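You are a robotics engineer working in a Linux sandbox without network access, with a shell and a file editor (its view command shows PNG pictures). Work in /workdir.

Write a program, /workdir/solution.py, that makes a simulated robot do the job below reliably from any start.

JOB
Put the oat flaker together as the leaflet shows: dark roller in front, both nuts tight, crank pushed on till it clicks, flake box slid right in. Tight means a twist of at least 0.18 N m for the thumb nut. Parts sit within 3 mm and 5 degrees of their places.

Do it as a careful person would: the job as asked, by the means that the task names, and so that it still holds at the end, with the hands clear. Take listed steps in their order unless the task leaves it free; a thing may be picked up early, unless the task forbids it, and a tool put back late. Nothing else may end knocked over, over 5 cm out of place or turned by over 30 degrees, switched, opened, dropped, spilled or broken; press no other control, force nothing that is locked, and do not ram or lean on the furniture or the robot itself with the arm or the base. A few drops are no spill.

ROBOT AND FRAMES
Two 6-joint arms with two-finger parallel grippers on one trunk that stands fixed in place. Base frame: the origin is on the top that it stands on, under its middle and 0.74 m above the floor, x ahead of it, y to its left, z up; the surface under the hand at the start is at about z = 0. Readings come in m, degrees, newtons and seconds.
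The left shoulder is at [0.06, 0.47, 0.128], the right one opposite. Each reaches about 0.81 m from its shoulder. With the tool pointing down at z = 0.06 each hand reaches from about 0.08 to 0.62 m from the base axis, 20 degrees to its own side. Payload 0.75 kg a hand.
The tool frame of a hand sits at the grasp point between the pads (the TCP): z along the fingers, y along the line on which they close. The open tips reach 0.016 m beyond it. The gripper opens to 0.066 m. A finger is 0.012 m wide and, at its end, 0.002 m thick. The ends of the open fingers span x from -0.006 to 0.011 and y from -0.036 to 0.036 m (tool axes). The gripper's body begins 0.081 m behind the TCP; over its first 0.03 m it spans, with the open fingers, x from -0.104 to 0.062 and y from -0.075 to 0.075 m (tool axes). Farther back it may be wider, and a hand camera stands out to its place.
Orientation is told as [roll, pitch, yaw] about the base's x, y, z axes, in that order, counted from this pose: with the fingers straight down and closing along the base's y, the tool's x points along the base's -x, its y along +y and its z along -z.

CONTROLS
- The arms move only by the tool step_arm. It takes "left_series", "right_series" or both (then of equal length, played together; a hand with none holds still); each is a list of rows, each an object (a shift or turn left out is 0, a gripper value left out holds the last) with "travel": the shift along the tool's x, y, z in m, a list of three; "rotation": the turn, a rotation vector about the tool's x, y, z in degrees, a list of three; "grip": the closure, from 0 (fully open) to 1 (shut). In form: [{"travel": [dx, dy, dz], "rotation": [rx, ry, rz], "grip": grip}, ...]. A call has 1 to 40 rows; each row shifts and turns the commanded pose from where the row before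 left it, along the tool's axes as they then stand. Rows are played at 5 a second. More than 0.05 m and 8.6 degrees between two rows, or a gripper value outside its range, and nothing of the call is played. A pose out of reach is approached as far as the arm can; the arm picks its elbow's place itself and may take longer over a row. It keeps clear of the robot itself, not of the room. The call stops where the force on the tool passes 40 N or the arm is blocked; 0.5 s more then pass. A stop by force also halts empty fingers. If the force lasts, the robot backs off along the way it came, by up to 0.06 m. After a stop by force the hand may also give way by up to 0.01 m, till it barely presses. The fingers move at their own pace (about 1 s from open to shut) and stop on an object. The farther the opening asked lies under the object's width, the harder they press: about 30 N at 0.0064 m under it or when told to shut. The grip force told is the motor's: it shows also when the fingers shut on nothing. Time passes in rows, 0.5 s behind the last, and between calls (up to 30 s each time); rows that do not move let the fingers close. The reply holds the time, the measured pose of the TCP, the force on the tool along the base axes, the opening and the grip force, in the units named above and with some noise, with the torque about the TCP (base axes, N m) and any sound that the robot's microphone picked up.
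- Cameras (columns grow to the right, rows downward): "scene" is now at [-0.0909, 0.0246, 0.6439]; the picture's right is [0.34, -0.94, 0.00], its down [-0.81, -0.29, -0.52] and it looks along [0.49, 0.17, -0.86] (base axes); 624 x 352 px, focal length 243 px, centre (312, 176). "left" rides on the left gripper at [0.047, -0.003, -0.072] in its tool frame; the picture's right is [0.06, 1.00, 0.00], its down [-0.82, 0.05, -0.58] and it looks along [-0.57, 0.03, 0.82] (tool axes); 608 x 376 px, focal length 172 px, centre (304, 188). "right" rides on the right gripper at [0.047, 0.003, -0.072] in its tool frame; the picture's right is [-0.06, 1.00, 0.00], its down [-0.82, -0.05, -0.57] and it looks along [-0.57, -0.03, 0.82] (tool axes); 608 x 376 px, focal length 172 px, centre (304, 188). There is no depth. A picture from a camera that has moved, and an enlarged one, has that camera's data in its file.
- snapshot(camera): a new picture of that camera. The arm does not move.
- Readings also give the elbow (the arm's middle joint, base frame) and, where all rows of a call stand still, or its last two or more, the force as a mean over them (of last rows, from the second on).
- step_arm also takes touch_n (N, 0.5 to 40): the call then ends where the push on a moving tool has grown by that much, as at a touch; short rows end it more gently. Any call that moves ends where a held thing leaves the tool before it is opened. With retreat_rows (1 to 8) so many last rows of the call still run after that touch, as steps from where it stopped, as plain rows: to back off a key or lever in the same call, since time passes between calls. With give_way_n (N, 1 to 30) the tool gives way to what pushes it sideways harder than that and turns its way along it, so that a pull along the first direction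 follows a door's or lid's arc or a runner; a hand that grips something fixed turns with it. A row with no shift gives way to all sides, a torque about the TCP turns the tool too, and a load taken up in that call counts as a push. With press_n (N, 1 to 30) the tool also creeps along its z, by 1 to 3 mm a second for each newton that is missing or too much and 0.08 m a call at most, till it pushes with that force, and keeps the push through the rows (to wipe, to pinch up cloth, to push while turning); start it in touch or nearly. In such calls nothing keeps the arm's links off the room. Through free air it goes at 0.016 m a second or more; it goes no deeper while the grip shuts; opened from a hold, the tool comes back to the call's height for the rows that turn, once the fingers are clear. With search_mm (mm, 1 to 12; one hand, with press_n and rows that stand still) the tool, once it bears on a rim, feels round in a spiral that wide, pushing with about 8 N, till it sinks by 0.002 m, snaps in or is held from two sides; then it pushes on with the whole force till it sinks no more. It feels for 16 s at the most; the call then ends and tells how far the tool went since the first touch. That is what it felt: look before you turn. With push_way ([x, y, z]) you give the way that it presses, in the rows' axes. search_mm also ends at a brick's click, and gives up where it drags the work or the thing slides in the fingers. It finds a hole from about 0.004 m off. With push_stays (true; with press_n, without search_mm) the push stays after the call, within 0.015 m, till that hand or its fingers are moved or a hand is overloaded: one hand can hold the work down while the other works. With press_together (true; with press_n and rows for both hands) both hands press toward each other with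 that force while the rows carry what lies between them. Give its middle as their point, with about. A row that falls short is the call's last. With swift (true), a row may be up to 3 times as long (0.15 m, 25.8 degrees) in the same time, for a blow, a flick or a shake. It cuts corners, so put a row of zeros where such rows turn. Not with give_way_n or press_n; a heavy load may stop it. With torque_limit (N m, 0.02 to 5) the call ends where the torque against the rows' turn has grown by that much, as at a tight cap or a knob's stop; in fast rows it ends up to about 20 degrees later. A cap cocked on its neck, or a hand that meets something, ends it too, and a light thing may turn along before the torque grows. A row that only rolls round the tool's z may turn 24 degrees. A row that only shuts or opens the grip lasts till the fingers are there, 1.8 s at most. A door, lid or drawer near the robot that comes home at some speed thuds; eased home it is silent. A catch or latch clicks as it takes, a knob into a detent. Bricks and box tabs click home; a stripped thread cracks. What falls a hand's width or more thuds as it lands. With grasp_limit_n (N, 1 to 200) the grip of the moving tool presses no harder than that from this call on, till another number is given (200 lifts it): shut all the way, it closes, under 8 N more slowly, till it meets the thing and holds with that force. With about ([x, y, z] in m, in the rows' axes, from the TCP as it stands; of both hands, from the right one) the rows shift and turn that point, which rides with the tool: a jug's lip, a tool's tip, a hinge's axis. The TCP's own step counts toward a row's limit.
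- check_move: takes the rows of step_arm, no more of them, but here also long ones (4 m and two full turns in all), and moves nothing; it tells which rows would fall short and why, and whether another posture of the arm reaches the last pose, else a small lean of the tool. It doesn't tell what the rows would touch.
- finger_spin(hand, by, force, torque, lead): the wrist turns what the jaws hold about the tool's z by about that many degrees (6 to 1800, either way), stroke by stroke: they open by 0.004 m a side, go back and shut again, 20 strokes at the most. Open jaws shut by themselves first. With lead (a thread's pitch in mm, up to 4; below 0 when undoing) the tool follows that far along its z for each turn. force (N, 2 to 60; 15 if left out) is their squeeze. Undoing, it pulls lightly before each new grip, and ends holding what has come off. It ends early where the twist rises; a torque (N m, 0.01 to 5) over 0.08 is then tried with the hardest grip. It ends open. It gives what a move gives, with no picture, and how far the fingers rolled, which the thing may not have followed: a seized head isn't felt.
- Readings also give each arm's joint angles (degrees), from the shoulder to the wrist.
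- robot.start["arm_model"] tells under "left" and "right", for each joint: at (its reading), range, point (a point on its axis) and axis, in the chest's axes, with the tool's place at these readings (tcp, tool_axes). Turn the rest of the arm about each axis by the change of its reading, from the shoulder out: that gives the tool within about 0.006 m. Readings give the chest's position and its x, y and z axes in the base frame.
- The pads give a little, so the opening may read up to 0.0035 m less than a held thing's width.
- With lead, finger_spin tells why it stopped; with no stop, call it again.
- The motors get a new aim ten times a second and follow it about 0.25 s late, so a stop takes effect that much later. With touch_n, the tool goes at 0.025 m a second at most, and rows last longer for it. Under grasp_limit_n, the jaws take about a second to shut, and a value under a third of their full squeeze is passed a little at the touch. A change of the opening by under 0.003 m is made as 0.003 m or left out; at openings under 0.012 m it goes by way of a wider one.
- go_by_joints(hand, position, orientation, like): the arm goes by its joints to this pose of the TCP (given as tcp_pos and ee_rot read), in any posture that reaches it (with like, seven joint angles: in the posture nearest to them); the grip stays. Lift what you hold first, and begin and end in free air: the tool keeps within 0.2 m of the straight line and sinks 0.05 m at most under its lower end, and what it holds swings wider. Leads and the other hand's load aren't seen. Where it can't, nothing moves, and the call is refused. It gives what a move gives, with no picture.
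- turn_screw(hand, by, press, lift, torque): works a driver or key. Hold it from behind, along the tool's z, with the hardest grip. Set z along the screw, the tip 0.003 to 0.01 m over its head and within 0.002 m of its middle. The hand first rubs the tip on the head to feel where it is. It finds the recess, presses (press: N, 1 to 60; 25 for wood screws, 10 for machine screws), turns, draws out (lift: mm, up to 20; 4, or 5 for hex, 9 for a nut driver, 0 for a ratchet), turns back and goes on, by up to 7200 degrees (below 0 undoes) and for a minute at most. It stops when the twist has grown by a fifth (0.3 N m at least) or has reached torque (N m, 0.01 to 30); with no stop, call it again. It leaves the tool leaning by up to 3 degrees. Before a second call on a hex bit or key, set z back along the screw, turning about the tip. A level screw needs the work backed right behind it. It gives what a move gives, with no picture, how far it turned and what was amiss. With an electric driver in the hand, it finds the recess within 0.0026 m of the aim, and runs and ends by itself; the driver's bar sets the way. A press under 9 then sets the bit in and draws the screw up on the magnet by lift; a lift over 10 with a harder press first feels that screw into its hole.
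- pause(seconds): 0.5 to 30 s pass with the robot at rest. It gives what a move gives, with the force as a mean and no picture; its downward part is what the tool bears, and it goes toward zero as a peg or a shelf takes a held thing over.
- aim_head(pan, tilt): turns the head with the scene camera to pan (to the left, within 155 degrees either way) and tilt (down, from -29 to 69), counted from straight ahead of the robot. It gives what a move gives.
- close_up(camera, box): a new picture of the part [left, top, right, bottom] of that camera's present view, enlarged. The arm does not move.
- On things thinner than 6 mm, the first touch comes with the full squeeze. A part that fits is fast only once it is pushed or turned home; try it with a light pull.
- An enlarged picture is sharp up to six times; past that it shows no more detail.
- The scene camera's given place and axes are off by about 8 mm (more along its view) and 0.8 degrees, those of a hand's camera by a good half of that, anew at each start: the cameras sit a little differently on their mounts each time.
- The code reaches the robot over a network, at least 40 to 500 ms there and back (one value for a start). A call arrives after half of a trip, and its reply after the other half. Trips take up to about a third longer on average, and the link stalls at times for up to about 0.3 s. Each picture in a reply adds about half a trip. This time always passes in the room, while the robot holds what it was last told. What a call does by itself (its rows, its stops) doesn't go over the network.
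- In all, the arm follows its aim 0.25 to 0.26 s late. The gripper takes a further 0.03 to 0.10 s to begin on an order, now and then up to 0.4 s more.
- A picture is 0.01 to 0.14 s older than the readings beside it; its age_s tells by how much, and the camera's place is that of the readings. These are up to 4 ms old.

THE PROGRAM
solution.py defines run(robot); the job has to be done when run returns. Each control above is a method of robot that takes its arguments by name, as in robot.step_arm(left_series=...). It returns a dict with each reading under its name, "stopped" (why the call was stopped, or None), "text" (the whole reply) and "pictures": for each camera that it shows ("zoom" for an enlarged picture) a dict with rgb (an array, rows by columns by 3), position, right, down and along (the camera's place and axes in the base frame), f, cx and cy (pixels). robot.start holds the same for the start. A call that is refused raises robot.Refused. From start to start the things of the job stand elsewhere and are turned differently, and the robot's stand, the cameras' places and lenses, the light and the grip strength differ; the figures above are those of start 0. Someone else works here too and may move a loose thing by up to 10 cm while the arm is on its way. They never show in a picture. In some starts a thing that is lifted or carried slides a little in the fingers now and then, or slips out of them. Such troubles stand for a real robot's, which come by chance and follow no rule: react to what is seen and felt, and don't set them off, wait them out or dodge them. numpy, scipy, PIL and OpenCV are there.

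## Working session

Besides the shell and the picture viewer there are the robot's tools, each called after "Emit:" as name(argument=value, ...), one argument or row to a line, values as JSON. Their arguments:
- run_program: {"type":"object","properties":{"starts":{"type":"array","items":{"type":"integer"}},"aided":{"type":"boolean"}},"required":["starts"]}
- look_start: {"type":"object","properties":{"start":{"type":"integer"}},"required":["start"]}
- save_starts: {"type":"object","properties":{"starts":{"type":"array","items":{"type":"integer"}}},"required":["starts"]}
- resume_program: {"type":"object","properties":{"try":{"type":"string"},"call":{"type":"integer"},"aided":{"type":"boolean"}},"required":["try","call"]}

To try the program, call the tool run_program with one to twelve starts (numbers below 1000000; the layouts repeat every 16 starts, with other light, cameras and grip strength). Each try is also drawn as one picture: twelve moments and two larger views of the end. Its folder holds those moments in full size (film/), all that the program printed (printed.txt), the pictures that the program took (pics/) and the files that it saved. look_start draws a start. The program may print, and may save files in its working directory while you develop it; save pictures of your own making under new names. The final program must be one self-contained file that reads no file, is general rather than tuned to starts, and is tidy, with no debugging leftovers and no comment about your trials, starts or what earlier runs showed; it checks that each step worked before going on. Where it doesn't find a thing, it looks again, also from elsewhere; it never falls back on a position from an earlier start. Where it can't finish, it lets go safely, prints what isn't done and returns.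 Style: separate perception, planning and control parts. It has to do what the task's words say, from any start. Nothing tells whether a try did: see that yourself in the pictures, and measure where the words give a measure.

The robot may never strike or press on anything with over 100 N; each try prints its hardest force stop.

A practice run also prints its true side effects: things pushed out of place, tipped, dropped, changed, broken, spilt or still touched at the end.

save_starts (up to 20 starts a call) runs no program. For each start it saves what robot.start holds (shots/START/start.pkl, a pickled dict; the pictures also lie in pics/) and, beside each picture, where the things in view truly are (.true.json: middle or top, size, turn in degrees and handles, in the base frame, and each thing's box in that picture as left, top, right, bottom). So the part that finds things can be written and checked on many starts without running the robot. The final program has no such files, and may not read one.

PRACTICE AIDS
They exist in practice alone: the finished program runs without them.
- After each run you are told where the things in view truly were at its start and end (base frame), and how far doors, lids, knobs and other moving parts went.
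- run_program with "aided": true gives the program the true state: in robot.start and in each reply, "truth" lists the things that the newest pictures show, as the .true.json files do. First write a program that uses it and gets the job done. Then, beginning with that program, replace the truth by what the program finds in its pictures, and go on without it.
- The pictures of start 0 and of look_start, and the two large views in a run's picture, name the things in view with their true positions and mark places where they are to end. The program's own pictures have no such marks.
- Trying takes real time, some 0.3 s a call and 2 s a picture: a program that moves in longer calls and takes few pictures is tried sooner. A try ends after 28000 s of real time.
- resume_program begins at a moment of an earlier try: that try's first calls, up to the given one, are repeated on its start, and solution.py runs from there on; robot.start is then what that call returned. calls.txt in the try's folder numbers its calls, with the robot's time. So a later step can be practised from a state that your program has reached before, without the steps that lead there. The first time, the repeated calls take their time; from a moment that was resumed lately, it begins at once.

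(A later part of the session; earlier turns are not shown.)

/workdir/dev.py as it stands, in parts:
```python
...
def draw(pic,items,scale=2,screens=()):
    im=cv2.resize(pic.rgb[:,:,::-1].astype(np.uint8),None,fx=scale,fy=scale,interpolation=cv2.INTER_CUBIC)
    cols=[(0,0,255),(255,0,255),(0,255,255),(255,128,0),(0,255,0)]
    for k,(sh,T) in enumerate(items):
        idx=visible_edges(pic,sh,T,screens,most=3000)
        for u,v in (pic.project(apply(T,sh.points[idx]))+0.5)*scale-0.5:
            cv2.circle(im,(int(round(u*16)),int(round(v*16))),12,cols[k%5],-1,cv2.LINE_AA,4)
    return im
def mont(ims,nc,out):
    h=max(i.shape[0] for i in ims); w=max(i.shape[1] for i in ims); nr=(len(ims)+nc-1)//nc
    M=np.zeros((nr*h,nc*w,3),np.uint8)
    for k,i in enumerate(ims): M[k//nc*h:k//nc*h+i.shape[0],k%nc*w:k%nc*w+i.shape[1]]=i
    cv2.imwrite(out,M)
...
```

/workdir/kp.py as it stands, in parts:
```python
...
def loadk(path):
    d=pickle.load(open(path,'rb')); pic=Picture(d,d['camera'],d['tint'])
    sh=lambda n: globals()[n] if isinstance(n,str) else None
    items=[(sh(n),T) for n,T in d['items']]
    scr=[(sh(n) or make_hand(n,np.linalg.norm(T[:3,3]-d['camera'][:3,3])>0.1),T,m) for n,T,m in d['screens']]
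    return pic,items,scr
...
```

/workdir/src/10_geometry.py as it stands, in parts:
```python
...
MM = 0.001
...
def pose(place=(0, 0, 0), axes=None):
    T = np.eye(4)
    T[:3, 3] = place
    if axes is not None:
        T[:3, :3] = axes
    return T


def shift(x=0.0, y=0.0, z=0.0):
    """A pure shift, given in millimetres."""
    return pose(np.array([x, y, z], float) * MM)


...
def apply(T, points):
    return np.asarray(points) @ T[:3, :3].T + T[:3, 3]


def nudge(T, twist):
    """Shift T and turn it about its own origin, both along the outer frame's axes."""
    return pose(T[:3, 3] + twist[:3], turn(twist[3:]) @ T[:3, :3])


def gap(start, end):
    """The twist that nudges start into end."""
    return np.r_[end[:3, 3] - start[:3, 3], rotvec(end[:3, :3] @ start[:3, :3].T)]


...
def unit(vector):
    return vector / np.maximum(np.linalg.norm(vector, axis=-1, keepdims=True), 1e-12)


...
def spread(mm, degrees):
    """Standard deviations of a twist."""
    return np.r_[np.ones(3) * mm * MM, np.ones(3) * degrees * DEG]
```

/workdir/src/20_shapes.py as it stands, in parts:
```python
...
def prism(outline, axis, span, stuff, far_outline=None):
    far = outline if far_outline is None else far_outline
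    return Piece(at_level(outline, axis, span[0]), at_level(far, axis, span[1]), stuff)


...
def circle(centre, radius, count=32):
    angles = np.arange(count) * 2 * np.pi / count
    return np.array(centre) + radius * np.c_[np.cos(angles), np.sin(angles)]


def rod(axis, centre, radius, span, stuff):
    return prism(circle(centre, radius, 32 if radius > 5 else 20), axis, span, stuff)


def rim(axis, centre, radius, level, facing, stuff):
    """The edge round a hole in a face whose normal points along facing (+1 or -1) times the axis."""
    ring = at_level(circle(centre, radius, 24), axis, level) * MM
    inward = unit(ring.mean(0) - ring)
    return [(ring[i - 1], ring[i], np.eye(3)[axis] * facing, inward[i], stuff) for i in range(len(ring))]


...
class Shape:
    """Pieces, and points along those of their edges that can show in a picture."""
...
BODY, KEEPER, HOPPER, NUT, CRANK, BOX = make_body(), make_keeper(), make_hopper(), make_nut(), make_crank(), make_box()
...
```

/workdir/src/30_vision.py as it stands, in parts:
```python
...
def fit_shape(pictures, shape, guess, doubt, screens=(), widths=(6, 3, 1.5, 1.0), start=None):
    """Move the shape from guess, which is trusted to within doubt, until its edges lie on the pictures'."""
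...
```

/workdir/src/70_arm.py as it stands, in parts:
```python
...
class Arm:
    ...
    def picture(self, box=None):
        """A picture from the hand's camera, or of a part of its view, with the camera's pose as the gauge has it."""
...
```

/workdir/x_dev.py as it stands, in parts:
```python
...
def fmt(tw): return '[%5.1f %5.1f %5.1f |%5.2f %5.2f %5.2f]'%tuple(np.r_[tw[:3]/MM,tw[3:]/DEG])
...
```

```bash
cd /workdir && grep -n "^66[0-4] " runs/045_start42/log.txt | cut -c1-420; python nuts.py 045_start42 045_start43 045_start44 045_start45; cat nuts.py; cat st.py
```

```text
750:660 1560   closed 57.1 of 58.0
751:661 1562    move left dq [-0.   -7.48 -5.31 -1.   12.77  1.26] err [ 0.09 -0.59  0.18 -0.56 -0.12  0.65] F [ 1.   0.1 -3.6]
752:662 1562   hold flake box [  0.2  -0.2  -0.3 |-0.04 -0.04 -0.18] 0.87 [  0.3  -0.2  -0.3 |-0.23 -0.06 -0.24] 0.86 458 w 57.1
753:663 1570    !! step_arm left hand out of reach, approached as far as the arm can: row 12 (row 12: the arm would meet the robot's body; short by 0.009 m and 2.0 degrees)
754:663 1570    STOP out of reach
755:663 1570    move left dq [  53.9    66.6   -81.97  -18.96   30.78 -264.75] err [-241.12  -98.32   73.82 -128.85   98.96  -56.14] F [ 0.4  0.3 -1.8]
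756:663 1570 TROUBLE Trouble('the left arm was stopped on its way')
757:664 1572    !! step_arm left hand out of reach, approached as far as the arm can: row 2 (row 2: the arm would meet the robot's body; short by 0.007 m and 2.0 degrees)
758:664 1572    STOP out of reach
759:664 1572    move left dq [ 187.51   33.57    9.39  148.54 -132.4   320.4 ] err [-185.12  -32.13   -9.48 -146.03  130.55 -315.72] F [ 1.2 -0.5 -1.7]
runs/045_start42
   194 300 PLAN first nut right 2.1
   -> h 6.67 (0.80) 
     12 strokes tw 0.03 w 24.5 err [ 2.1  1.  -1.9]   -> h 5.06 (0.90) 
      9 strokes tw 0.03 w 24.6 err [ 2.5  1.1 -2.8] regain      3 strokes tw 0.06 w 24.1 err [-0.1  1.9  2.2]   -> h 3.76 (0.90) 
     12 strokes tw 0.05 w 24.4 err [-0.1  2.   1.8]   -> h 2.11 (0.89) 
     12 strokes tw 0.05 w 24.4 err [-0.8  2.2 -0.1]   -> h 0.84 (0.89) 
      2 strokes tw 0.09 w 24.6 err [-2.6  3.  -0.4] regain      2 strokes tw 0.06 w 24.8 err [-0.9  1.2 -0.5]   -> h 0.44 (0.88) 0.44/0.39/0.02
   311 594 PLAN second nut right 13.1
   -> h 8.24 (0.68) 
     12 strokes tw 0.17 w 24.2 err [-1.6  0.3  1.5]   -> h 6.80 (0.69) 
 regain     12 strokes tw 0.17 w 24.2 err [-1.5 -0.4  1.5]   -> h 5.78 (0.66) 
     12 strokes tw 0.18 w 24.4 err [-1.6 -0.8  1.2]   -> h 4.40 (0.74) 
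     12 strokes tw 0.20 w 24.4 err [-1.4 -1.3 -0.1]   -> h 3.45 (0.69) 
      3 strokes tw 0.20 w 24.4 err [-1.7 -3.7 -2.4] regain      1 strokes tw 0.19 w 24.6 err [-1.9  0.9 -3.8] regain      8 strokes tw 0.21 w 24.4 err [-1.7 -0.5 -1.6]   -> h 1.84 (0.70) 
      5 strokes tw 0.24 w 24.9 err [-1.5 -0.6  3.3] regain      7 strokes tw 0.28 w 25.2 err [-1.5 -0.2  2. ]   -> h 2.02 (0.68) 
     12 strokes tw 0.30 w 25.2 err [-1.6 -0.4  1.9]   -> h 1.89 (0.73) 
      9 strokes tw 0.38 w 25.2 err [-1.4 -1.9 -0.1] regain      3 strokes tw 0.37 w 25.5 err [-1.7  0.3 -0.8]   -> h 1.95 (0.67) 
     12 strokes tw 0.36 w 25.2 err [-1.3 -0.4  2.5]   -> h 1.98 (0.70) 
     12 strokes tw 0.43 w 25.2 err [-1.5 -0.9  1. ]   -> h 1.87 (0.70) 
     12 strokes tw 0.47 w 24.9 err [-1.5 -1.  -0.3]   -> h 1.59 (0.72) 
      4 strokes tw 0.45 w 24.6 err [-1.5 -1.  -0.6]   -> h 1.82 (0.73) 
      8 strokes tw 0.47 w 24.6 err [-1.5 -1.3 -0.6]   -> h 1.83 (0.75) 
     12 strokes tw 0.39 w 24.4 err [-1.5 -0.8  0.3]   -> h 1.94 (0.72) 
567 1392 TROUBLE Trouble('the second nut does not run down')
     12 strokes tw 0.33 w 24.4 err [-1.6 -0.1  0.6]   -> h -0.15 (0.83) 
 regain      3 strokes tw -0.04 w 24.9 err [-1.3  0.5  0. ]   -> h -0.47 (0.82) 0.22/0.22/-0.02 0.26/0.21/-0.03 0.15/0.22/0.06
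runs/045_start43
   173 274 PLAN first nut right 2.5
   -> h 5.93 (0.93) 
     12 strokes tw 0.04 w 24.6 err [0.5 0.9 1.1]   -> h 4.50 (0.83) 
     12 strokes tw 0.05 w 24.4 err [0.2 1.2 0.2]   -> h 2.85 (0.86) 
     12 strokes tw 0.05 w 24.4 err [ 0.   1.4 -0.9]   -> h 1.68 (0.94) 
      4 strokes tw 0.07 w 24.5 err [-0.8  1.7 -0.3]   -> h 1.25 (0.91) 
      4 strokes tw 0.08 w 24.4 err [-0.6  1.8 -0.2]   -> h 0.81 (0.86) 
      4 strokes tw 0.08 w 24.4 err [-0.8  1.9 -1. ]   -> h 0.33 (0.86) 
      6 strokes tw -0.03 w 24.6 err [ 1.1 -1.  -0.1]   -> h -0.27 (0.90) 0.04/0.02/0.05 0.06/0.03/0.02 0.05/0.04/0.01 0.06/0.02/0.03 0.03/0.02/-0.01 0.34/0.28/0.02
   361 624 PLAN second nut right 12.4
   -> h 6.38 (1.00) 
     12 strokes tw 0.11 w 24.6 err [-0.2 -0.2  2.3]   -> h 9.48 (0.83) 
     12 strokes tw 0.08 w 24.0 err [-1.1 -0.5  1.8]   -> h 3.84 (0.92) 
 regain     12 strokes tw 0.12 w 24.6 err [-0.5 -0.5  2.1]   -> h 2.94 (0.99) 
     12 strokes tw 0.14 w 24.6 err [ 0.  -0.4  1.5]   -> h 1.64 (0.97) 
      4 strokes tw 0.13 w 24.8 err [-0.  -1.   0.7]   -> h 1.35 (1.00) 
      4 strokes tw 0.12 w 24.6 err [-0.1 -0.5  1.8]   -> h 0.52 (0.99) 
      4 strokes tw 0.12 w 24.6 err [-1.  -0.1  2.1]   -> h -0.03 (1.00) 
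      1 strokes tw -0.06 w 24.4 err [ 1.1 -0.8  3.7]   -> h 0.39 (0.98) 0.42/0.31/0.02
runs/045_start44
   189 270 PLAN first nut right 6.5
   -> h 5.99 (0.90) 
     12 strokes tw 0.08 w 24.4 err [-0.4  0.8  0.3]   -> h 4.97 (0.80) 
     12 strokes tw 0.07 w 24.5 err [-0.9  0.7  0.5]   -> h 3.60 (0.86) 
     12 strokes tw 0.07 w 24.4 err [-1.2  0.7  0.5]   -> h 2.29 (0.82) 
     12 strokes tw 0.07 w 24.4 err [-1.3  0.6 -0.5]   -> h 1.28 (0.84) 
      4 strokes tw 0.10 w 24.2 err [-1.2  0.5  2.1]   -> h 0.96 (0.87) 
      4 strokes tw 0.08 w 24.2 err [-1.8  0.2  2.2]   -> h 0.33 (0.82) 
      3 strokes tw -0.02 w 24.7 err [ 1.6 -0.1  3.1]   -> h 0.13 (0.84) 0.09/0.03/-0.01 0.11/0.03/0.01 0.35/0.27/0.03
   368 664 PLAN second nut left 9.8
   -> h 6.58 (0.87) 
     12 strokes tw 0.09 w 24.5 err [ 0.2 -1.2  1.7]   -> h 5.39 (0.86) 
     12 strokes tw 0.11 w 24.5 err [ 0.2 -2.1 -2.2]   -> h 4.11 (0.91) 
     12 strokes tw 0.10 w 24.5 err [ 0.4 -1.6 -0.6]   -> h 3.82 (0.72) 
     12 strokes tw 0.11 w 24.5 err [ 0.6 -1.4 -0.1]   -> h 1.75 (0.89) 
      4 strokes tw 0.12 w 24.6 err [ 0.8 -1.3  1. ]   -> h 1.25 (0.92) 
      4 strokes tw 0.11 w 24.6 err [ 1.  -1.3 -1.2]   -> h 0.73 (0.92) 
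      5 strokes tw 0.12 w 24.6 err [ 0.4 -1.5 -1.2]   -> h 0.35 (0.92) 0.37/0.33/-0.00
runs/045_start45
   207 385 PLAN first nut right 7.9
   -> h 7.04 (0.79) 
      7 strokes tw 0.02 w 34.3 err [ 2.2 -1.7 -1. ] regain      5 strokes tw -0.01 w 34.3 err [ 1.8 -2.2  0.7]   -> h 6.30 (0.76) 
      3 strokes tw -0.02 w 34.3 err [ 4.2 -2.7 -0.1] regain   -> h 6.45 (0.85) 
 regain      1 strokes tw 0.06 w 24.6 err [ 0.5  1.2 -7.5] regain     11 strokes tw 0.05 w 24.6 err [0.7 1.5 0.6]   -> h 3.80 (0.92) 
     12 strokes tw 0.04 w 24.6 err [0.  1.4 1.8]   -> h 2.22 (0.93) 
     12 strokes tw 0.04 w 24.6 err [-0.3  1.4  0.2]   -> h 0.67 (0.86) 
      5 strokes tw 0.04 w 24.6 err [-0.   1.   0.9]   -> h 0.96 (0.84) 0.36/0.31/-0.02
   372 809 PLAN second nut left 16.7
   -> h 9.09 (0.65) 
 regain      3 strokes tw 0.10 w 24.2 err [0.4 0.4 3.7] regain      9 strokes tw 0.16 w 24.6 err [0.2 0.4 2.8]   -> h 8.61 (0.69) 
 regain      1 strokes tw 0.22 w 25.0 err [ 0.7 -0.6 -5.4] regain     11 strokes tw 0.15 w 24.6 err [0.7 0.5 0.5]   -> h 7.47 (0.64) 
      8 strokes tw 0.11 w 24.2 err [-0.2  0.4  4.1] regain      4 strokes tw 0.19 w 24.6 err [-0.2 -1.4  0.1]   -> h 6.52 (0.59) 
     12 strokes tw 0.11 w 24.2 err [ 0.1 -0.3  3.1]   -> h 6.03 (0.59) 
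     12 strokes tw 0.18 w 24.8 err [ 0.1 -0.8  1.2]   -> h 5.29 (0.64) 
     12 strokes tw 0.19 w 24.8 err [-0.1 -1.   1.4]   -> h 4.81 (0.65) 
     12 strokes tw 0.17 w 24.8 err [ 0.2 -0.7  0.8]   -> h 4.09 (0.62) 
     12 strokes tw 0.18 w 24.8 err [ 0.1 -0.9  0.2]   -> h 3.56 (0.73) 
     11 strokes tw 0.20 w 25.0 err [-0.2 -1.2  2.8] regain      1 strokes tw 0.36 w 25.4 err [-0.1 -0.8 -0.2]   -> h 3.01 (0.61) 
      9 strokes tw 0.32 w 25.0 err [ 0.  -0.4  2.9] regain      3 strokes tw 0.38 w 25.0 err [ 0.  -0.7  1.4]   -> h 2.94 (0.61) 
      5 strokes tw 0.29 w 24.6 err [-0.8 -2.4  3.5] regain      7 strokes tw 0.46 w 25.0 err [ 0.8  0.6 -0.1]   -> h 3.04 (0.66) 
     12 strokes tw 0.33 w 24.6 err [ 0.2 -0.   3.1]   -> h 3.28 (0.66) 
     12 strokes tw 0.32 w 24.6 err [0.7 0.3 0.5]   -> h 3.00 (0.64) 
     12 strokes tw 0.29 w 24.6 err [ 0.8  0.4 -0.6]   -> h 2.96 (0.60) 
     12 strokes tw 0.25 w 24.6 err [ 0.5 -0.1 -0.1]   -> h 2.90 (0.66) 
      5 strokes tw 0.25 w 24.6 err [ 1.   0.2 -1.9] regain676 1836 TROUBLE Trouble('the second nut does not run down')
      7 strokes tw 0.19 w 24.2 err [-0.  -0.8  3. ]   -> h 0.23 (0.94) 
 regain      7 strokes tw -0.05 w 25.4 err [ 0.5  0.8 -0.2]   -> h -0.46 (0.90) 0.34/0.22/0.03 0.26/0.15/0.00 0.26/0.23/0.01 0.29/0.17/-0.02 0.24/0.19/-0.01 0.17/0.17/0.02 0.24/0.25/-0.04
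import sys,re,glob,numpy as np
for r in sys.argv[1:]:
  for d in sorted(glob.glob('runs/%s*'%r)):
    print(d); acc=[]; n=0; firm=[]
    def flush():
        global acc
        if acc:
            a=np.array(acc); print('     %2d strokes tw %.2f w %.1f'%(len(a),*np.median(a[:,:2],0)),'err',np.round(np.mean(a[:,2:5],0),1),end=''); acc=[]
    for l in open(d+'/log.txt'):
        w=l.replace('[',' ').replace(']',' ').replace('|',' ').split()
        if len(w)<3: continue
        if w[2]=='PLAN' and w[4]=='nut' and 'direct' in w: print('  ',' '.join(w[:7]))
        elif w[2]=='stroke' and w[4]=='w': acc.append([float(w[3])]+[float(x) for x in w[5:9]])
        elif w[2]=='nut': flush(); print('   -> h',w[-1],'(%s)'%w[9],' '.join(firm)); firm=[]
        elif w[2]=='firm': pk=w[-1]; tw=w[3]
        elif w[2]=='opened': firm.append('%s/%s/%s'%(tw,pk,w[3]))
        elif w[2]=='regain': acc and flush(); print(' regain',end='')
        elif w[2]=='TROUBLE' and 'nut' in l: print(l.strip())
# load a saved state offline
from dev import *
import time
def say(*a,**k): print(*a)
def where(T): return '(%.0f %.0f %.0f %.0f°)'%(*(T[:3,3]/MM),heading(T))
def lean(T): return round(np.degrees(np.arccos(min(1,-T[2,2]))))
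class R:
    Refused=KeyError
    def __init__(s,st): s.start=st
def load(run,k):
    st=pickle.load(open(glob.glob('runs/%s*/s%s.state'%(run,k))[0],'rb')); job=Job(R(st['start'])); job.__dict__.update(st['job'])
    for n,d in st['things'].items(): job.things[n].__dict__.update(d)
    for a,(d,x,P,h) in zip(job.arms,st['arms']): a.__dict__.update(d); a.gauge._set(x); a.gauge.covariance=P; a.held=h and job.things[h]
    return job
```

View /workdir/runs/045_start42/film.png

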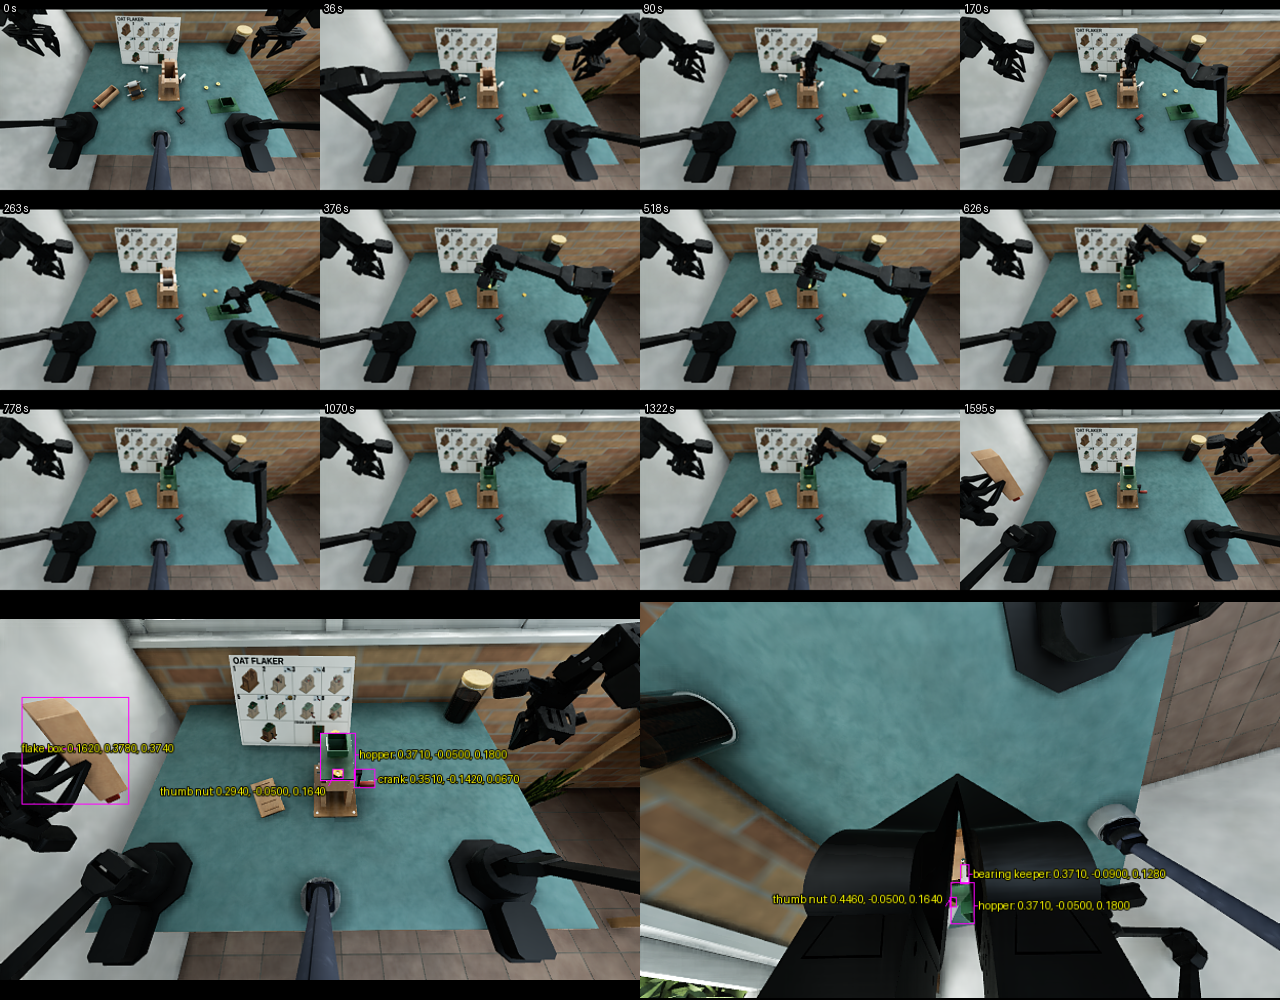

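```bash
cd /workdir && grep -E " nut \[" runs/045_start42/log.txt | tail -19 | cut -c1-100; grep -E " nut \[" runs/045_start45/log.txt | tail -20| cut -c1-100; cat m.py
```

```text
333 626   hold second nut [ -0.1   0.1  -0.5 |-0.09  0.53  0.01] 1.00 [ -0.1   0.1  -0.5 |-0.33  1.5
336 629   hold second nut [ -0.0   0.1  -0.4 |-0.14  0.49 -0.03] 1.00 [ -0.1   0.1  -0.5 |-0.50  1.4
342 635   nut [ -0.5   0.6   2.2 |-0.69 -0.78  0.10] 0.68 88 h 8.24
357 686   nut [ -0.6   0.5  -1.4 |-1.13 -0.50  0.02] 0.69 97 h 6.80
375 744   nut [ -0.4   0.4  -1.0 |-0.88 -0.56 -0.01] 0.66 94 h 5.78
390 798   nut [ -0.3   0.5  -1.4 |-1.01 -0.58  0.02] 0.74 103 h 4.40
405 854   nut [ -0.2   0.4  -0.9 |-0.71 -0.43 -0.04] 0.69 97 h 3.45
426 913   nut [ -0.5   0.3  -1.6 |-1.14 -0.38 -0.03] 0.70 100 h 1.84
444 971   nut [ -0.4   0.5   0.2 |-1.13 -0.74 -0.06] 0.68 88 h 2.02
459 1028   nut [ -0.5   0.4  -0.1 |-1.16 -0.57 -0.03] 0.73 94 h 1.89
477 1083   nut [ -0.2   0.5   0.1 |-1.11 -0.48 -0.03] 0.67 100 h 1.95
492 1136   nut [ -0.4   0.5   0.0 |-1.14 -0.72 -0.01] 0.70 91 h 1.98
507 1187   nut [ -0.3   0.4  -0.1 |-1.15 -0.30 -0.06] 0.70 100 h 1.87
522 1236   nut [ -0.5   0.4  -0.3 |-1.38 -0.41  0.00] 0.72 100 h 1.59
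529 1254   nut [ -0.3   0.5   0.2 |-1.10 -0.38 -0.08] 0.73 103 h 1.82
540 1288   nut [ -0.3   0.5   0.0 |-1.06 -0.25  0.01] 0.75 100 h 1.83
555 1341   nut [ -0.6   0.3   0.1 |-1.18 -0.47 -0.07] 0.72 94 h 1.94
573 1403   nut [ -0.1  -0.6  -2.1 | 0.36 -0.13 -0.03] 0.83 148 h -0.15
611 1456   nut [ -0.2  -0.6  -0.3 | 0.61 -0.12  0.02] 0.82 148 h -0.47
401 863   hold second nut [  0.5  -0.1  -0.7 |-0.01  0.30 -0.00] 1.00 [  0.4  -0.1  -0.7 |-0.09  0.8
404 867   hold second nut [  0.6  -0.1  -0.5 |-0.01  0.27 -0.00] 1.00 [  0.5  -0.1  -0.5 |-0.09  0.7
410 874   nut [ -0.3  -0.5   3.1 | 0.65 -0.33  0.02] 0.65 88 h 9.09
432 941   nut [ -0.7  -0.3  -0.5 | 0.38 -0.83  0.06] 0.69 88 h 8.61
453 1011   nut [ -0.6  -0.4  -1.1 | 0.57 -0.77  0.04] 0.64 88 h 7.47
472 1076   nut [ -0.6  -0.4  -1.0 | 0.51 -0.80  0.01] 0.59 88 h 6.52
487 1132   nut [ -0.6  -0.4  -0.5 | 0.47 -0.76 -0.02] 0.59 88 h 6.03
502 1186   nut [ -0.6  -0.4  -0.7 | 0.49 -0.81 -0.05] 0.64 88 h 5.29
517 1241   nut [ -0.5  -0.3  -0.5 | 0.38 -0.64  0.04] 0.65 88 h 4.81
532 1296   nut [ -0.6  -0.4  -0.7 | 0.42 -0.68 -0.01] 0.62 88 h 4.09
547 1350   nut [ -0.5  -0.5  -0.5 | 0.55 -0.66  0.07] 0.73 88 h 3.56
565 1411   nut [ -0.6  -0.5  -0.5 | 0.63 -0.85 -0.02] 0.61 88 h 3.01
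583 1472   nut [ -0.7  -0.4  -0.1 | 0.53 -0.86  0.00] 0.61 88 h 2.94
601 1532   nut [ -0.7  -0.4   0.1 | 0.56 -0.84  0.08] 0.66 88 h 3.04
616 1590   nut [ -0.7  -0.4   0.2 | 0.45 -0.86  0.01] 0.66 88 h 3.28
631 1649   nut [ -0.5  -0.4  -0.3 | 0.56 -0.71 -0.05] 0.64 88 h 3.00
646 1710   nut [ -0.6  -0.4  -0.0 | 0.60 -0.84 -0.04] 0.60 88 h 2.96
661 1772   nut [ -0.6  -0.4  -0.1 | 0.58 -0.76  0.00] 0.66 88 h 2.90
683 1849   nut [ -0.1   0.5  -2.7 |-0.46 -0.20 -0.07] 0.94 145 h 0.23
758 1982   nut [  0.1   0.4  -0.7 |-0.38  0.09  0.12] 0.90 148 h -0.46
import sys,cv2,numpy as np,glob
# m.py run cols scale k1 k2 ...   montage of overlay pictures
run=glob.glob('/workdir/runs/%s*'%sys.argv[1])[0]; nc=int(sys.argv[2]); sc=float(sys.argv[3])
ims=[]
for k in sys.argv[4:]:
    crop=None
    if ':' in k: k,c=k.split(':'); crop=list(map(int,c.split(',')))
    f=next(g for d in range(9) for g in glob.glob(f'{run}/k{int(k)+d:03d}.jpg')) if k.isdigit() else glob.glob(f'{run}/{k}')[0]
    im=cv2.imread(f)
    if crop: im=im[crop[1]:crop[3],crop[0]:crop[2]]
    im=cv2.resize(im,None,fx=sc,fy=sc,interpolation=cv2.INTER_AREA); cv2.putText(im,k[-14:],(4,16),0,0.55,(0,255,255),2); ims.append(im)
h=max(i.shape[0] for i in ims); w=max(i.shape[1] for i in ims); nr=(len(ims)+nc-1)//nc
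M=np.zeros((nr*h,nc*w,3),np.uint8)
for k,i in enumerate(ims): M[k//nc*h:k//nc*h+i.shape[0],k%nc*w:k%nc*w+i.shape[1]]=i
cv2.imwrite('/workdir/tmp/m.jpg',M,[1,88]); print(M.shape)
```

```bash
cd /workdir && python m.py 045_start45 2 0.55 660 661 682 683
```

```text
(828, 1338, 3)
```

View /workdir/tmp/m.jpg

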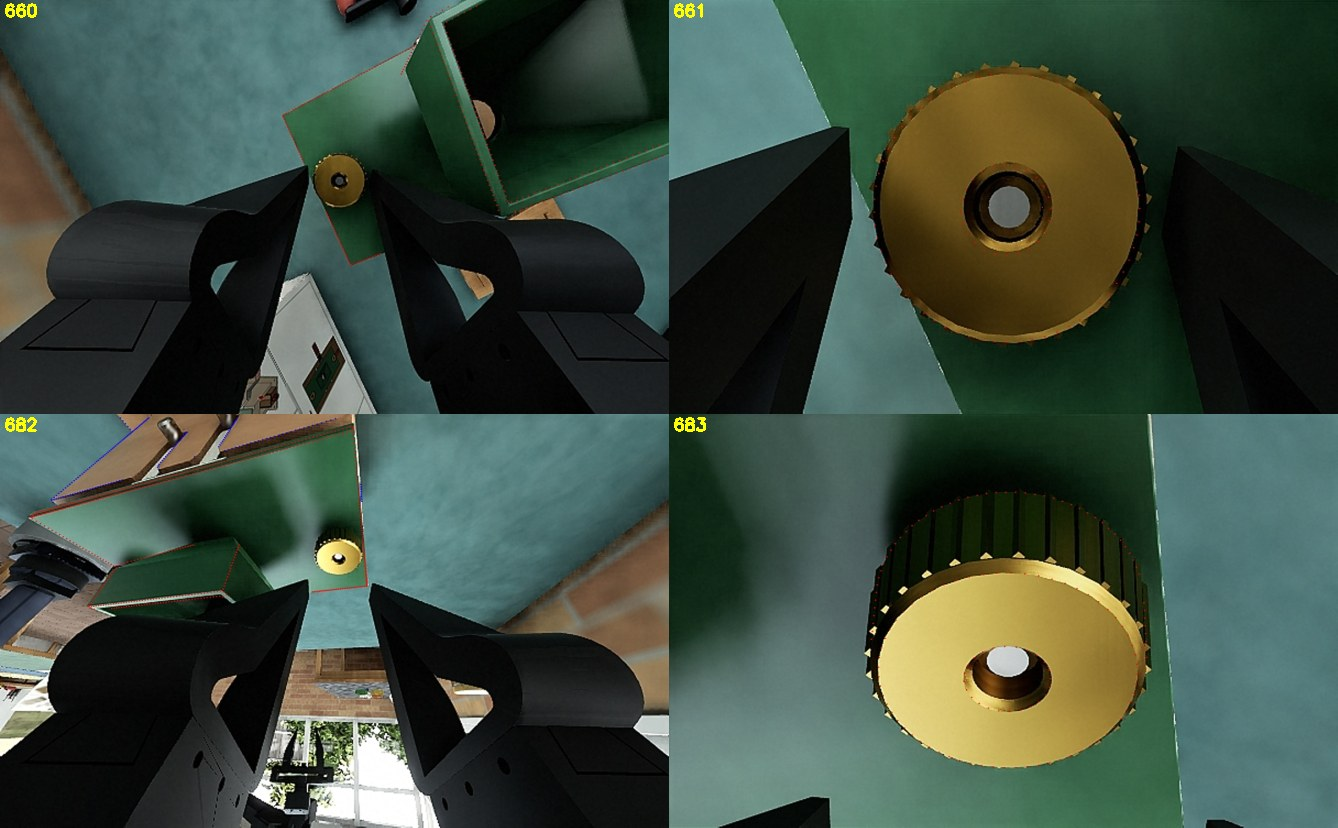

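```bash
cd /workdir && cat kp.py dev.py; ls runs/045_start45/k66*; cat > q7.py <<'E'
from kp import *
import sys
run,k=sys.argv[1],sys.argv[2]
print(loadk.__code__.co_varnames)
E
```

```text
from dev import *
def loadk(path):
    d=pickle.load(open(path,'rb')); pic=Picture(d,d['camera'],d['tint'])
    sh=lambda n: globals()[n] if isinstance(n,str) else None
    items=[(sh(n),T) for n,T in d['items']]
    scr=[(sh(n) or make_hand(n,np.linalg.norm(T[:3,3]-d['camera'][:3,3])>0.1),T,m) for n,T,m in d['screens']]
    return pic,items,scr
if __name__=='__main__':
  import time
  for f in sys.argv[1:]:
    pic,items,scr=loadk(f); sh,T=items[0]; t0=time.time()
    n=[k for k,v in globals().items() if v is sh][0]
    print(f[-10:],n,'%.2f %.2f'%colour_match(pic,sh,T,scr),'%.2fs'%(time.time()-t0),'off: %.2f %.2f'%colour_match(pic,sh,shift(40,30,0)@T,scr))
import glob, json, pickle, sys
for _f in sorted(glob.glob('/workdir/src/*.py')):
    exec(compile(open(_f).read(),_f,'exec'))
np.set_printoptions(precision=4,suppress=True,linewidth=170)
def rawpic(path):
    d=json.load(open(path[:-4]+'.json')); d['rgb']=cv2.imread(path)[:,:,::-1].copy(); return d
def loadpic(path,**k): return Picture(rawpic(path),**k)
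def draw(pic,items,scale=2,screens=()):
    im=cv2.resize(pic.rgb[:,:,::-1].astype(np.uint8),None,fx=scale,fy=scale,interpolation=cv2.INTER_CUBIC)
    cols=[(0,0,255),(255,0,255),(0,255,255),(255,128,0),(0,255,0)]
    for k,(sh,T) in enumerate(items):
        idx=visible_edges(pic,sh,T,screens,most=3000)
        for u,v in (pic.project(apply(T,sh.points[idx]))+0.5)*scale-0.5:
            cv2.circle(im,(int(round(u*16)),int(round(v*16))),12,cols[k%5],-1,cv2.LINE_AA,4)
    return im
def mont(ims,nc,out):
    h=max(i.shape[0] for i in ims); w=max(i.shape[1] for i in ims); nr=(len(ims)+nc-1)//nc
    M=np.zeros((nr*h,nc*w,3),np.uint8)
    for k,i in enumerate(ims): M[k//nc*h:k//nc*h+i.shape[0],k%nc*w:k%nc*w+i.shape[1]]=i
    cv2.imwrite(out,M)
def fmt(tw): return '[%6.1f %6.1f %6.1f | %5.2f %5.2f %5.2f]'%tuple(np.r_[tw[:3]/MM,tw[3:]/DEG])
runs/045_start45/k660.jpg
runs/045_start45/k660b.pkl
runs/045_start45/k661.jpg
runs/045_start45/k661b.pkl
```

```bash
cd /workdir && cat > q7.py <<'E'
from kp import *
pic,items,scr=loadk('runs/045_start45/k661b.pkl'); sh,T=items[0]
T0=shift(z=-2.9)@T
for dz in (-3,-2,-1,0,1,2,3,4):
    g=shift(z=dz)@T0
    f=fit_shape([pic],NUT,g,np.array([1e-3,1e-3,1e-5,.01,.01,.01]),scr,(4,2.5,1.5,1.2))
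    print(dz,'%.2f'%f.support,fmt(gap(T0,f.pose)))
    if dz==0: T1=f.pose
a=draw(pic,[(NUT,T1)],3,scr); b=draw(pic,[(NUT,T)],3,scr)
mont([a[120:1000,480:1400],b[120:1000,480:1400]],2,'tmp/m.jpg')
E
python q7.py
```

```text
-3 0.42 [  -0.1    0.1   -3.0 |  0.04 -0.03  0.02]
-2 0.50 [  -0.3   -0.1   -2.0 |  0.03 -0.01 -0.00]
-1 0.64 [  -0.3   -0.2   -1.0 | -0.01  0.11 -0.02]
0 1.00 [  -0.2   -0.3    0.0 | -0.16 -0.12  0.01]
1 0.99 [  -0.2   -0.2    1.0 |  0.14  0.15  0.00]
2 0.51 [  -0.0   -0.1    2.0 |  0.22 -0.17  0.02]
3 0.62 [   0.0   -0.0    3.0 |  0.04 -0.06  0.01]
4 0.55 [  -0.2    0.0    4.0 |  0.00 -0.13 -0.02]
```

View /workdir/tmp/m.jpg

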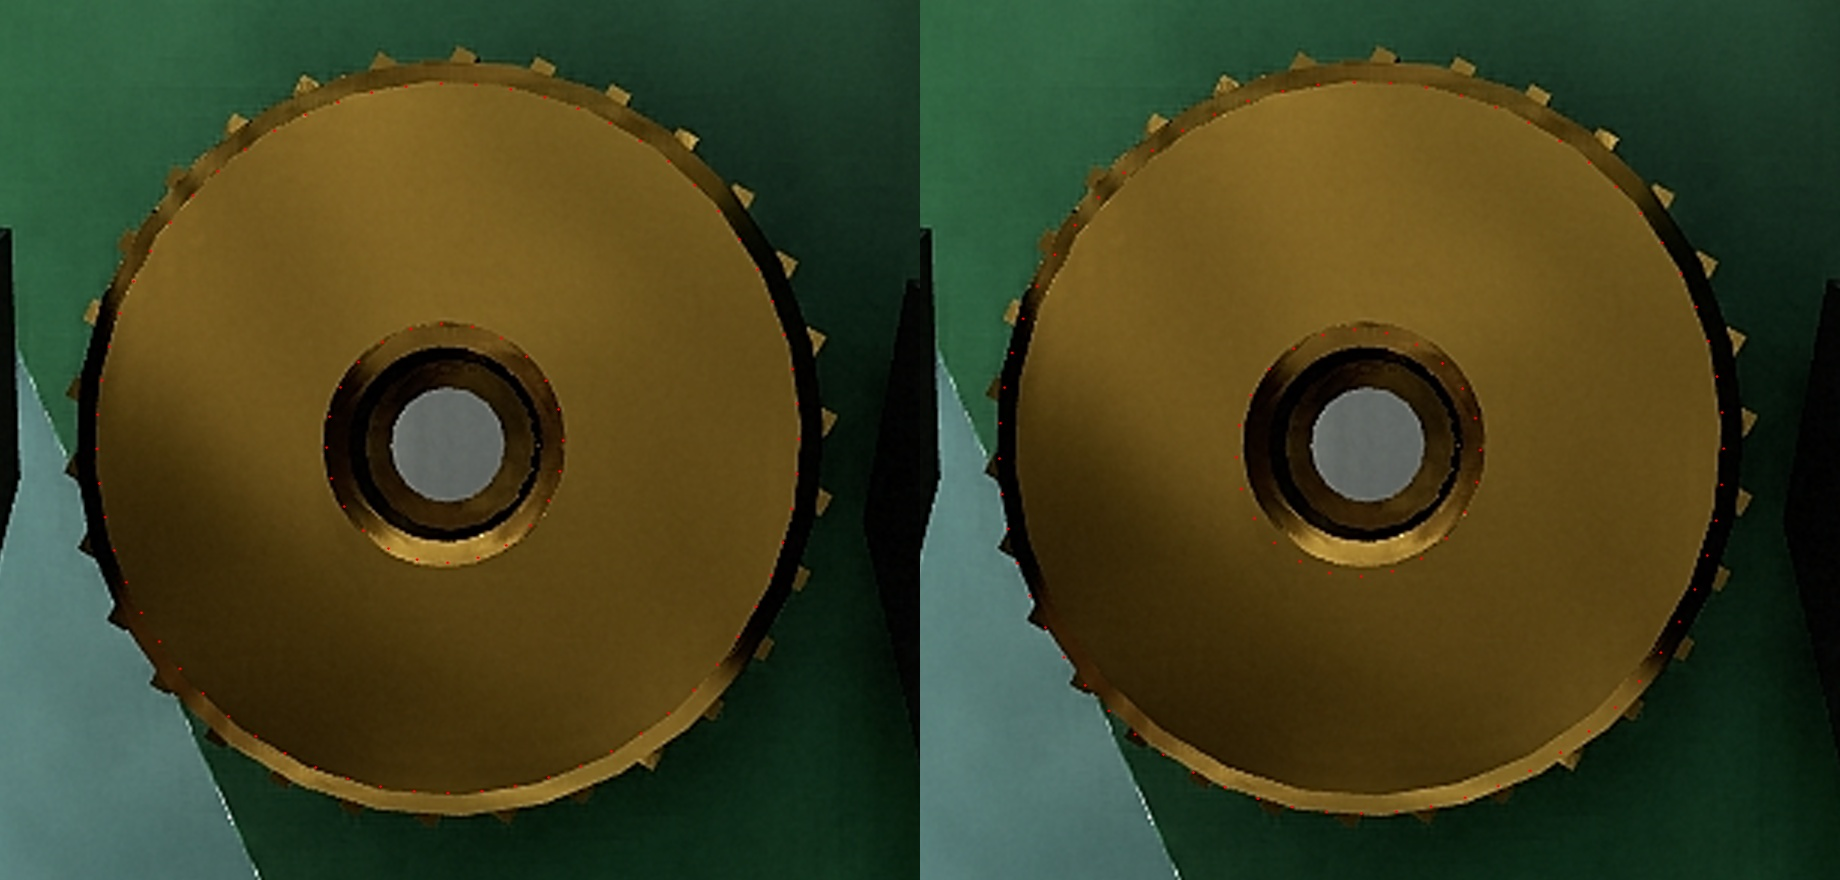

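```bash
cd /workdir && cat > q7.py <<'E'
from kp import *
import time,re
def track_nut2(picture, guess, doubt, screens, start):
    first = fit_shape([picture], NUT, guess, doubt, screens, (9, 6, 4, 2.5, 1.5, 1.2), start)
    ray = unit(apply(first.pose, 14 * MM * Z) - picture.camera[:3, 3])
    fits = [fit_shape([picture], NUT, guess, doubt, screens, (4, 2.5, 1.5, 1.2), pose(ray * mm * MM) @ first.pose)
            for mm in (-3, 3, -6, 6)]
    return max([first]+fits, key=lambda fit: fit.support)
for run in sys.argv[1:]:
  d=glob.glob('runs/%s*'%run)[0]; out=[]; last=None
  for l in open(d+'/log.txt'):
    w=l.replace('[',' ').replace(']',' ').replace('|',' ').split()
    if len(w)>3 and w[2]=='nut':
        pic,items,scr=loadk('%s/k%03db.pkl'%(d,int(w[0]))); sh,T=items[0]; h=float(w[-1]); e=np.array(list(map(float,w[3:9])))*spread(1,1)
        g=nudge(T,-e)
        doubt = np.diag((spread(0.3, 0.7) * [1, 1, 10, 1, 1, 1]) ** 2)
        f=track_nut2(pic,g,doubt,scr,T)
        out.append('%.1f(%s)>%.1f(%.2f)'%(h,w[9][1:],h+(f.pose-T)[2,3]/MM,f.support))
  print(run,' '.join(out))
E
python q7.py 045_start42 045_start43 045_start44 045_start45 044_start39 044_start40 044_start35
```

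```text
045_start42 6.7(.80)>6.7(0.80) 5.1(.90)>5.0(0.90) 3.8(.90)>3.8(0.90) 2.1(.89)>2.1(0.89) 0.8(.89)>0.8(0.89) 0.4(.88)>0.4(0.87) 8.2(.68)>6.1(0.99) 6.8(.69)>4.8(0.91) 5.8(.66)>3.7(0.91) 4.4(.74)>2.7(0.93) 3.5(.69)>1.4(0.94) 1.8(.70)>0.1(0.95) 2.0(.68)>0.1(0.97) 1.9(.73)>0.1(0.98) 1.9(.67)>0.2(0.93) 2.0(.70)>0.1(0.95) 1.9(.70)>0.3(0.93) 1.6(.72)>0.2(0.93) 1.8(.73)>0.2(0.95) 1.8(.75)>0.3(0.94) 1.9(.72)>0.2(0.97) -0.1(.83)>-0.1(0.84) -0.5(.82)>-0.5(0.83)
045_start43 5.9(.93)>5.9(0.93) 4.5(.83)>4.5(0.85) 2.9(.86)>2.8(0.89) 1.7(.94)>1.6(0.94) 1.2(.91)>1.2(0.91) 0.8(.86)>0.8(0.87) 0.3(.86)>0.3(0.86) -0.3(.90)>-0.3(0.90) 6.4(.00)>6.4(1.00) 9.5(.83)>4.9(0.94) 3.8(.92)>3.8(0.93) 2.9(.99)>2.9(0.99) 1.6(.97)>1.6(0.97) 1.4(.00)>1.4(0.99) 0.5(.99)>0.5(0.99) -0.0(.00)>-0.0(0.99) 0.4(.98)>0.4(0.98)
045_start44 6.0(.90)>6.0(0.90) 5.0(.80)>5.0(0.82) 3.6(.86)>3.6(0.85) 2.3(.82)>2.3(0.84) 1.3(.84)>1.3(0.84) 1.0(.87)>0.9(0.88) 0.3(.82)>0.4(0.84) 0.1(.84)>0.1(0.83) 6.6(.87)>10.9(0.88) 5.4(.86)>5.4(0.85) 4.1(.91)>4.1(0.91) 3.8(.72)>2.8(0.92) 1.8(.89)>1.7(0.89) 1.2(.92)>1.2(0.91) 0.7(.92)>0.7(0.92) 0.3(.92)>0.4(0.92)
045_start45 7.0(.79)>6.0(0.88) 6.3(.76)>5.4(0.92) 6.5(.85)>6.5(0.85) 3.8(.92)>3.8(0.92) 2.2(.93)>2.2(0.93) 0.7(.86)>0.7(0.87) 1.0(.84)>1.0(0.84) 9.1(.65)>6.5(0.99) 8.6(.69)>5.8(1.00) 7.5(.64)>4.9(0.99) 6.5(.59)>4.0(0.98) 6.0(.59)>3.4(0.99) 5.3(.64)>2.7(0.97) 4.8(.65)>2.2(0.98) 4.1(.62)>1.6(1.00) 3.6(.73)>0.9(1.00) 3.0(.61)>0.5(1.00) 2.9(.61)>0.4(0.98) 3.0(.66)>0.6(0.99) 3.3(.66)>0.6(0.99) 3.0(.64)>0.6(0.99) 3.0(.60)>0.6(0.99) 2.9(.66)>0.5(1.00) 0.2(.94)>0.2(0.94) -0.5(.90)>-0.5(0.90)
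044_start39 6.7(.90)>6.7(0.90) 4.8(.87)>4.8(0.88) 3.3(.91)>3.3(0.91) 1.8(.91)>1.7(0.91) 1.2(.90)>1.2(0.90) 0.7(.87)>0.7(0.88) 0.3(.85)>0.3(0.86) 0.4(.91)>0.4(0.91) 0.3(.84)>0.3(0.84) 0.3(.89)>0.3(0.88) 0.3(.85)>0.3(0.85) 0.3(.88)>0.3(0.89) 0.3(.87)>0.3(0.87) 0.4(.89)>0.4(0.89) 0.3(.90)>0.3(0.90) 0.2(.87)>0.2(0.87) 0.5(.87)>0.5(0.87) 0.3(.86)>0.3(0.86) 0.1(.85)>0.1(0.86) 0.4(.83)>0.4(0.81) 0.4(.90)>0.4(0.90) 0.2(.87)>0.2(0.87) 0.3(.89)>0.3(0.89) 0.3(.83)>0.3(0.83) 0.3(.91)>0.3(0.91) 0.2(.85)>0.3(0.85) 0.3(.87)>0.3(0.86) 0.3(.87)>0.3(0.87) 0.3(.89)>0.3(0.89) 0.3(.90)>0.3(0.90) 0.3(.87)>0.3(0.87) 0.2(.93)>0.2(0.94) 0.2(.89)>0.2(0.89) 0.4(.89)>0.4(0.89) 6.9(.99)>6.9(0.99) 5.8(.98)>5.8(0.99) 4.9(.00)>4.9(1.00) 4.0(.00)>3.9(1.00) 3.2(.00)>3.2(1.00) 2.2(.99)>2.2(0.99)
044_start40 6.2(.93)>6.2(0.94)
044_start35 5.9(.75)>5.9(0.76) 4.8(.87)>4.8(0.87) 3.4(.82)>3.4(0.82) 2.1(.84)>2.1(0.84) 0.7(.78)>0.7(0.79) 0.3(.86)>0.3(0.86) 0.1(.83)>0.1(0.84) 6.4(.80)>6.4(0.79) 5.0(.84)>4.9(0.83) 3.6(.84)>3.6(0.84) 2.4(.84)>2.4(0.85) 1.2(.80)>1.2(0.80) 0.7(.71)>0.7(0.71) 0.1(.77)>0.1(0.78)
```

```bash
cd /workdir && cat > q7.py <<'E'
from kp import *
import time,re
chamfer = prism(circle((0, 0), 13), 2, (13.1, 14), "brass", circle((0, 0), 12.1))
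NUT2=Shape([rod(2, (0, 0), 13, (4.9, 13.1), "brass"), chamfer, rod(2, (0, 0), 6.8, (0, 4.9), "brass")],
                 rim(2, (0, 0), 4.1, 14, 1, "brass")+rim(2, (0, 0), 13, 13.1, 1, "brass"))
print(len(NUT.points),len(NUT2.points), np.unique(np.round(NUT.points[:,2]*1e3,1),return_counts=True))
def track_nut2(picture, guess, doubt, screens, start):
    first = fit_shape([picture], NUT2, guess, doubt, screens, (9, 6, 4, 2.5, 1.5, 1.2), start)
    ray = unit(apply(first.pose, 14 * MM * Z) - picture.camera[:3, 3])
    fits = [fit_shape([picture], NUT2, guess, doubt, screens, (4, 2.5, 1.5, 1.2), pose(ray * mm * MM) @ first.pose)
            for mm in (-3, 3, -6, 6)]
    fits=sorted([first]+fits, key=lambda fit: -fit.support)
    o=[f.support for f in fits if abs(f.pose[2,3]-fits[0].pose[2,3])>1.2*MM]
    return fits[0],max(o,default=0)
for run in sys.argv[1:]:
  d=glob.glob('runs/%s*'%run)[0]; out=[]; last=None
  for l in open(d+'/log.txt'):
    w=l.replace('[',' ').replace(']',' ').replace('|',' ').split()
    if len(w)>3 and w[2]=='nut':
        pic,items,scr=loadk('%s/k%03db.pkl'%(d,int(w[0]))); sh,T=items[0]; h=float(w[-1]); e=np.array(list(map(float,w[3:9])))*spread(1,1)
        g=nudge(T,-e)
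        doubt = np.diag((spread(0.3, 0.7) * [1, 1, 10, 1, 1, 1]) ** 2)
        f,o=track_nut2(pic,g,doubt,scr,T)
        out.append('%.1f(%.0f/%.0f)'%(h+(f.pose-T)[2,3]/MM,f.support*100,o*100))
  print(run,' '.join(out))
E
python q7.py 045_start42 045_start43 045_start44 045_start45 044_start35
```

```text
664 736 (array([ 0. ,  0.5,  1.5,  2.4,  3.4,  4.4,  4.9,  5.4,  6.4,  7.5,  8.5,  9.5, 10.5, 11.6, 12.6, 13.6, 14. ]), array([32, 32, 32, 32, 32, 32, 96, 32, 32, 32, 32, 32, 32, 32, 32, 32, 88]))
045_start42 6.4(79/0) 4.9(85/0) 3.7(87/0) 2.1(89/0) 0.8(86/0) 0.4(86/0) 5.9(98/68) 4.8(94/0) 3.7(95/67) 2.6(95/0) 1.4(96/65) 0.1(97/63) 0.1(98/62) 0.1(97/69) 0.2(94/61) 0.1(95/61) 0.2(93/66) 0.2(94/66) 0.2(97/62) 0.2(95/71) 0.2(96/67) -0.2(87/0) -0.5(85/0)
045_start43 5.8(91/0) 4.4(84/0) 2.7(88/0) 1.5(93/0) 1.2(87/0) 0.7(86/0) 0.2(84/0) -0.4(89/0) 6.2(97/0) 4.8(96/55) 3.8(93/0) 2.8(99/0) 1.6(96/0) 1.3(100/0) 0.5(98/0) -0.1(99/61) 0.3(97/0)
045_start44 5.8(88/60) 4.7(83/59) 3.3(83/50) 2.0(87/0) 0.9(84/52) 0.6(87/56) 0.1(85/0) -0.2(84/51) 6.4(89/58) 5.3(87/0) 4.0(93/57) 2.7(94/60) 1.7(89/0) 1.2(92/68) 0.7(93/63) 0.3(94/0)
045_start45 5.9(92/0) 5.3(91/0) 5.6(90/0) 3.7(88/0) 2.1(86/0) 0.7(87/0) 0.3(88/0) 6.3(99/59) 5.6(100/0) 4.6(98/0) 3.8(98/0) 3.2(98/52) 2.5(97/0) 2.0(97/59) 1.3(99/56) 0.7(98/62) 0.3(99/51) 0.2(99/55) 0.3(99/54) 0.4(98/56) 0.3(96/58) 0.4(96/56) 0.3(100/57) 0.2(95/0) -0.5(89/0)
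044_start35 5.7(76/0) 4.7(79/0) 3.3(74/0) 1.9(78/0) 0.6(76/0) 0.2(78/0) -0.0(81/0) 6.2(81/0) 4.8(78/0) 3.6(82/0) 2.3(84/0) 1.2(79/0) 0.5(75/0) -0.1(79/0)
```

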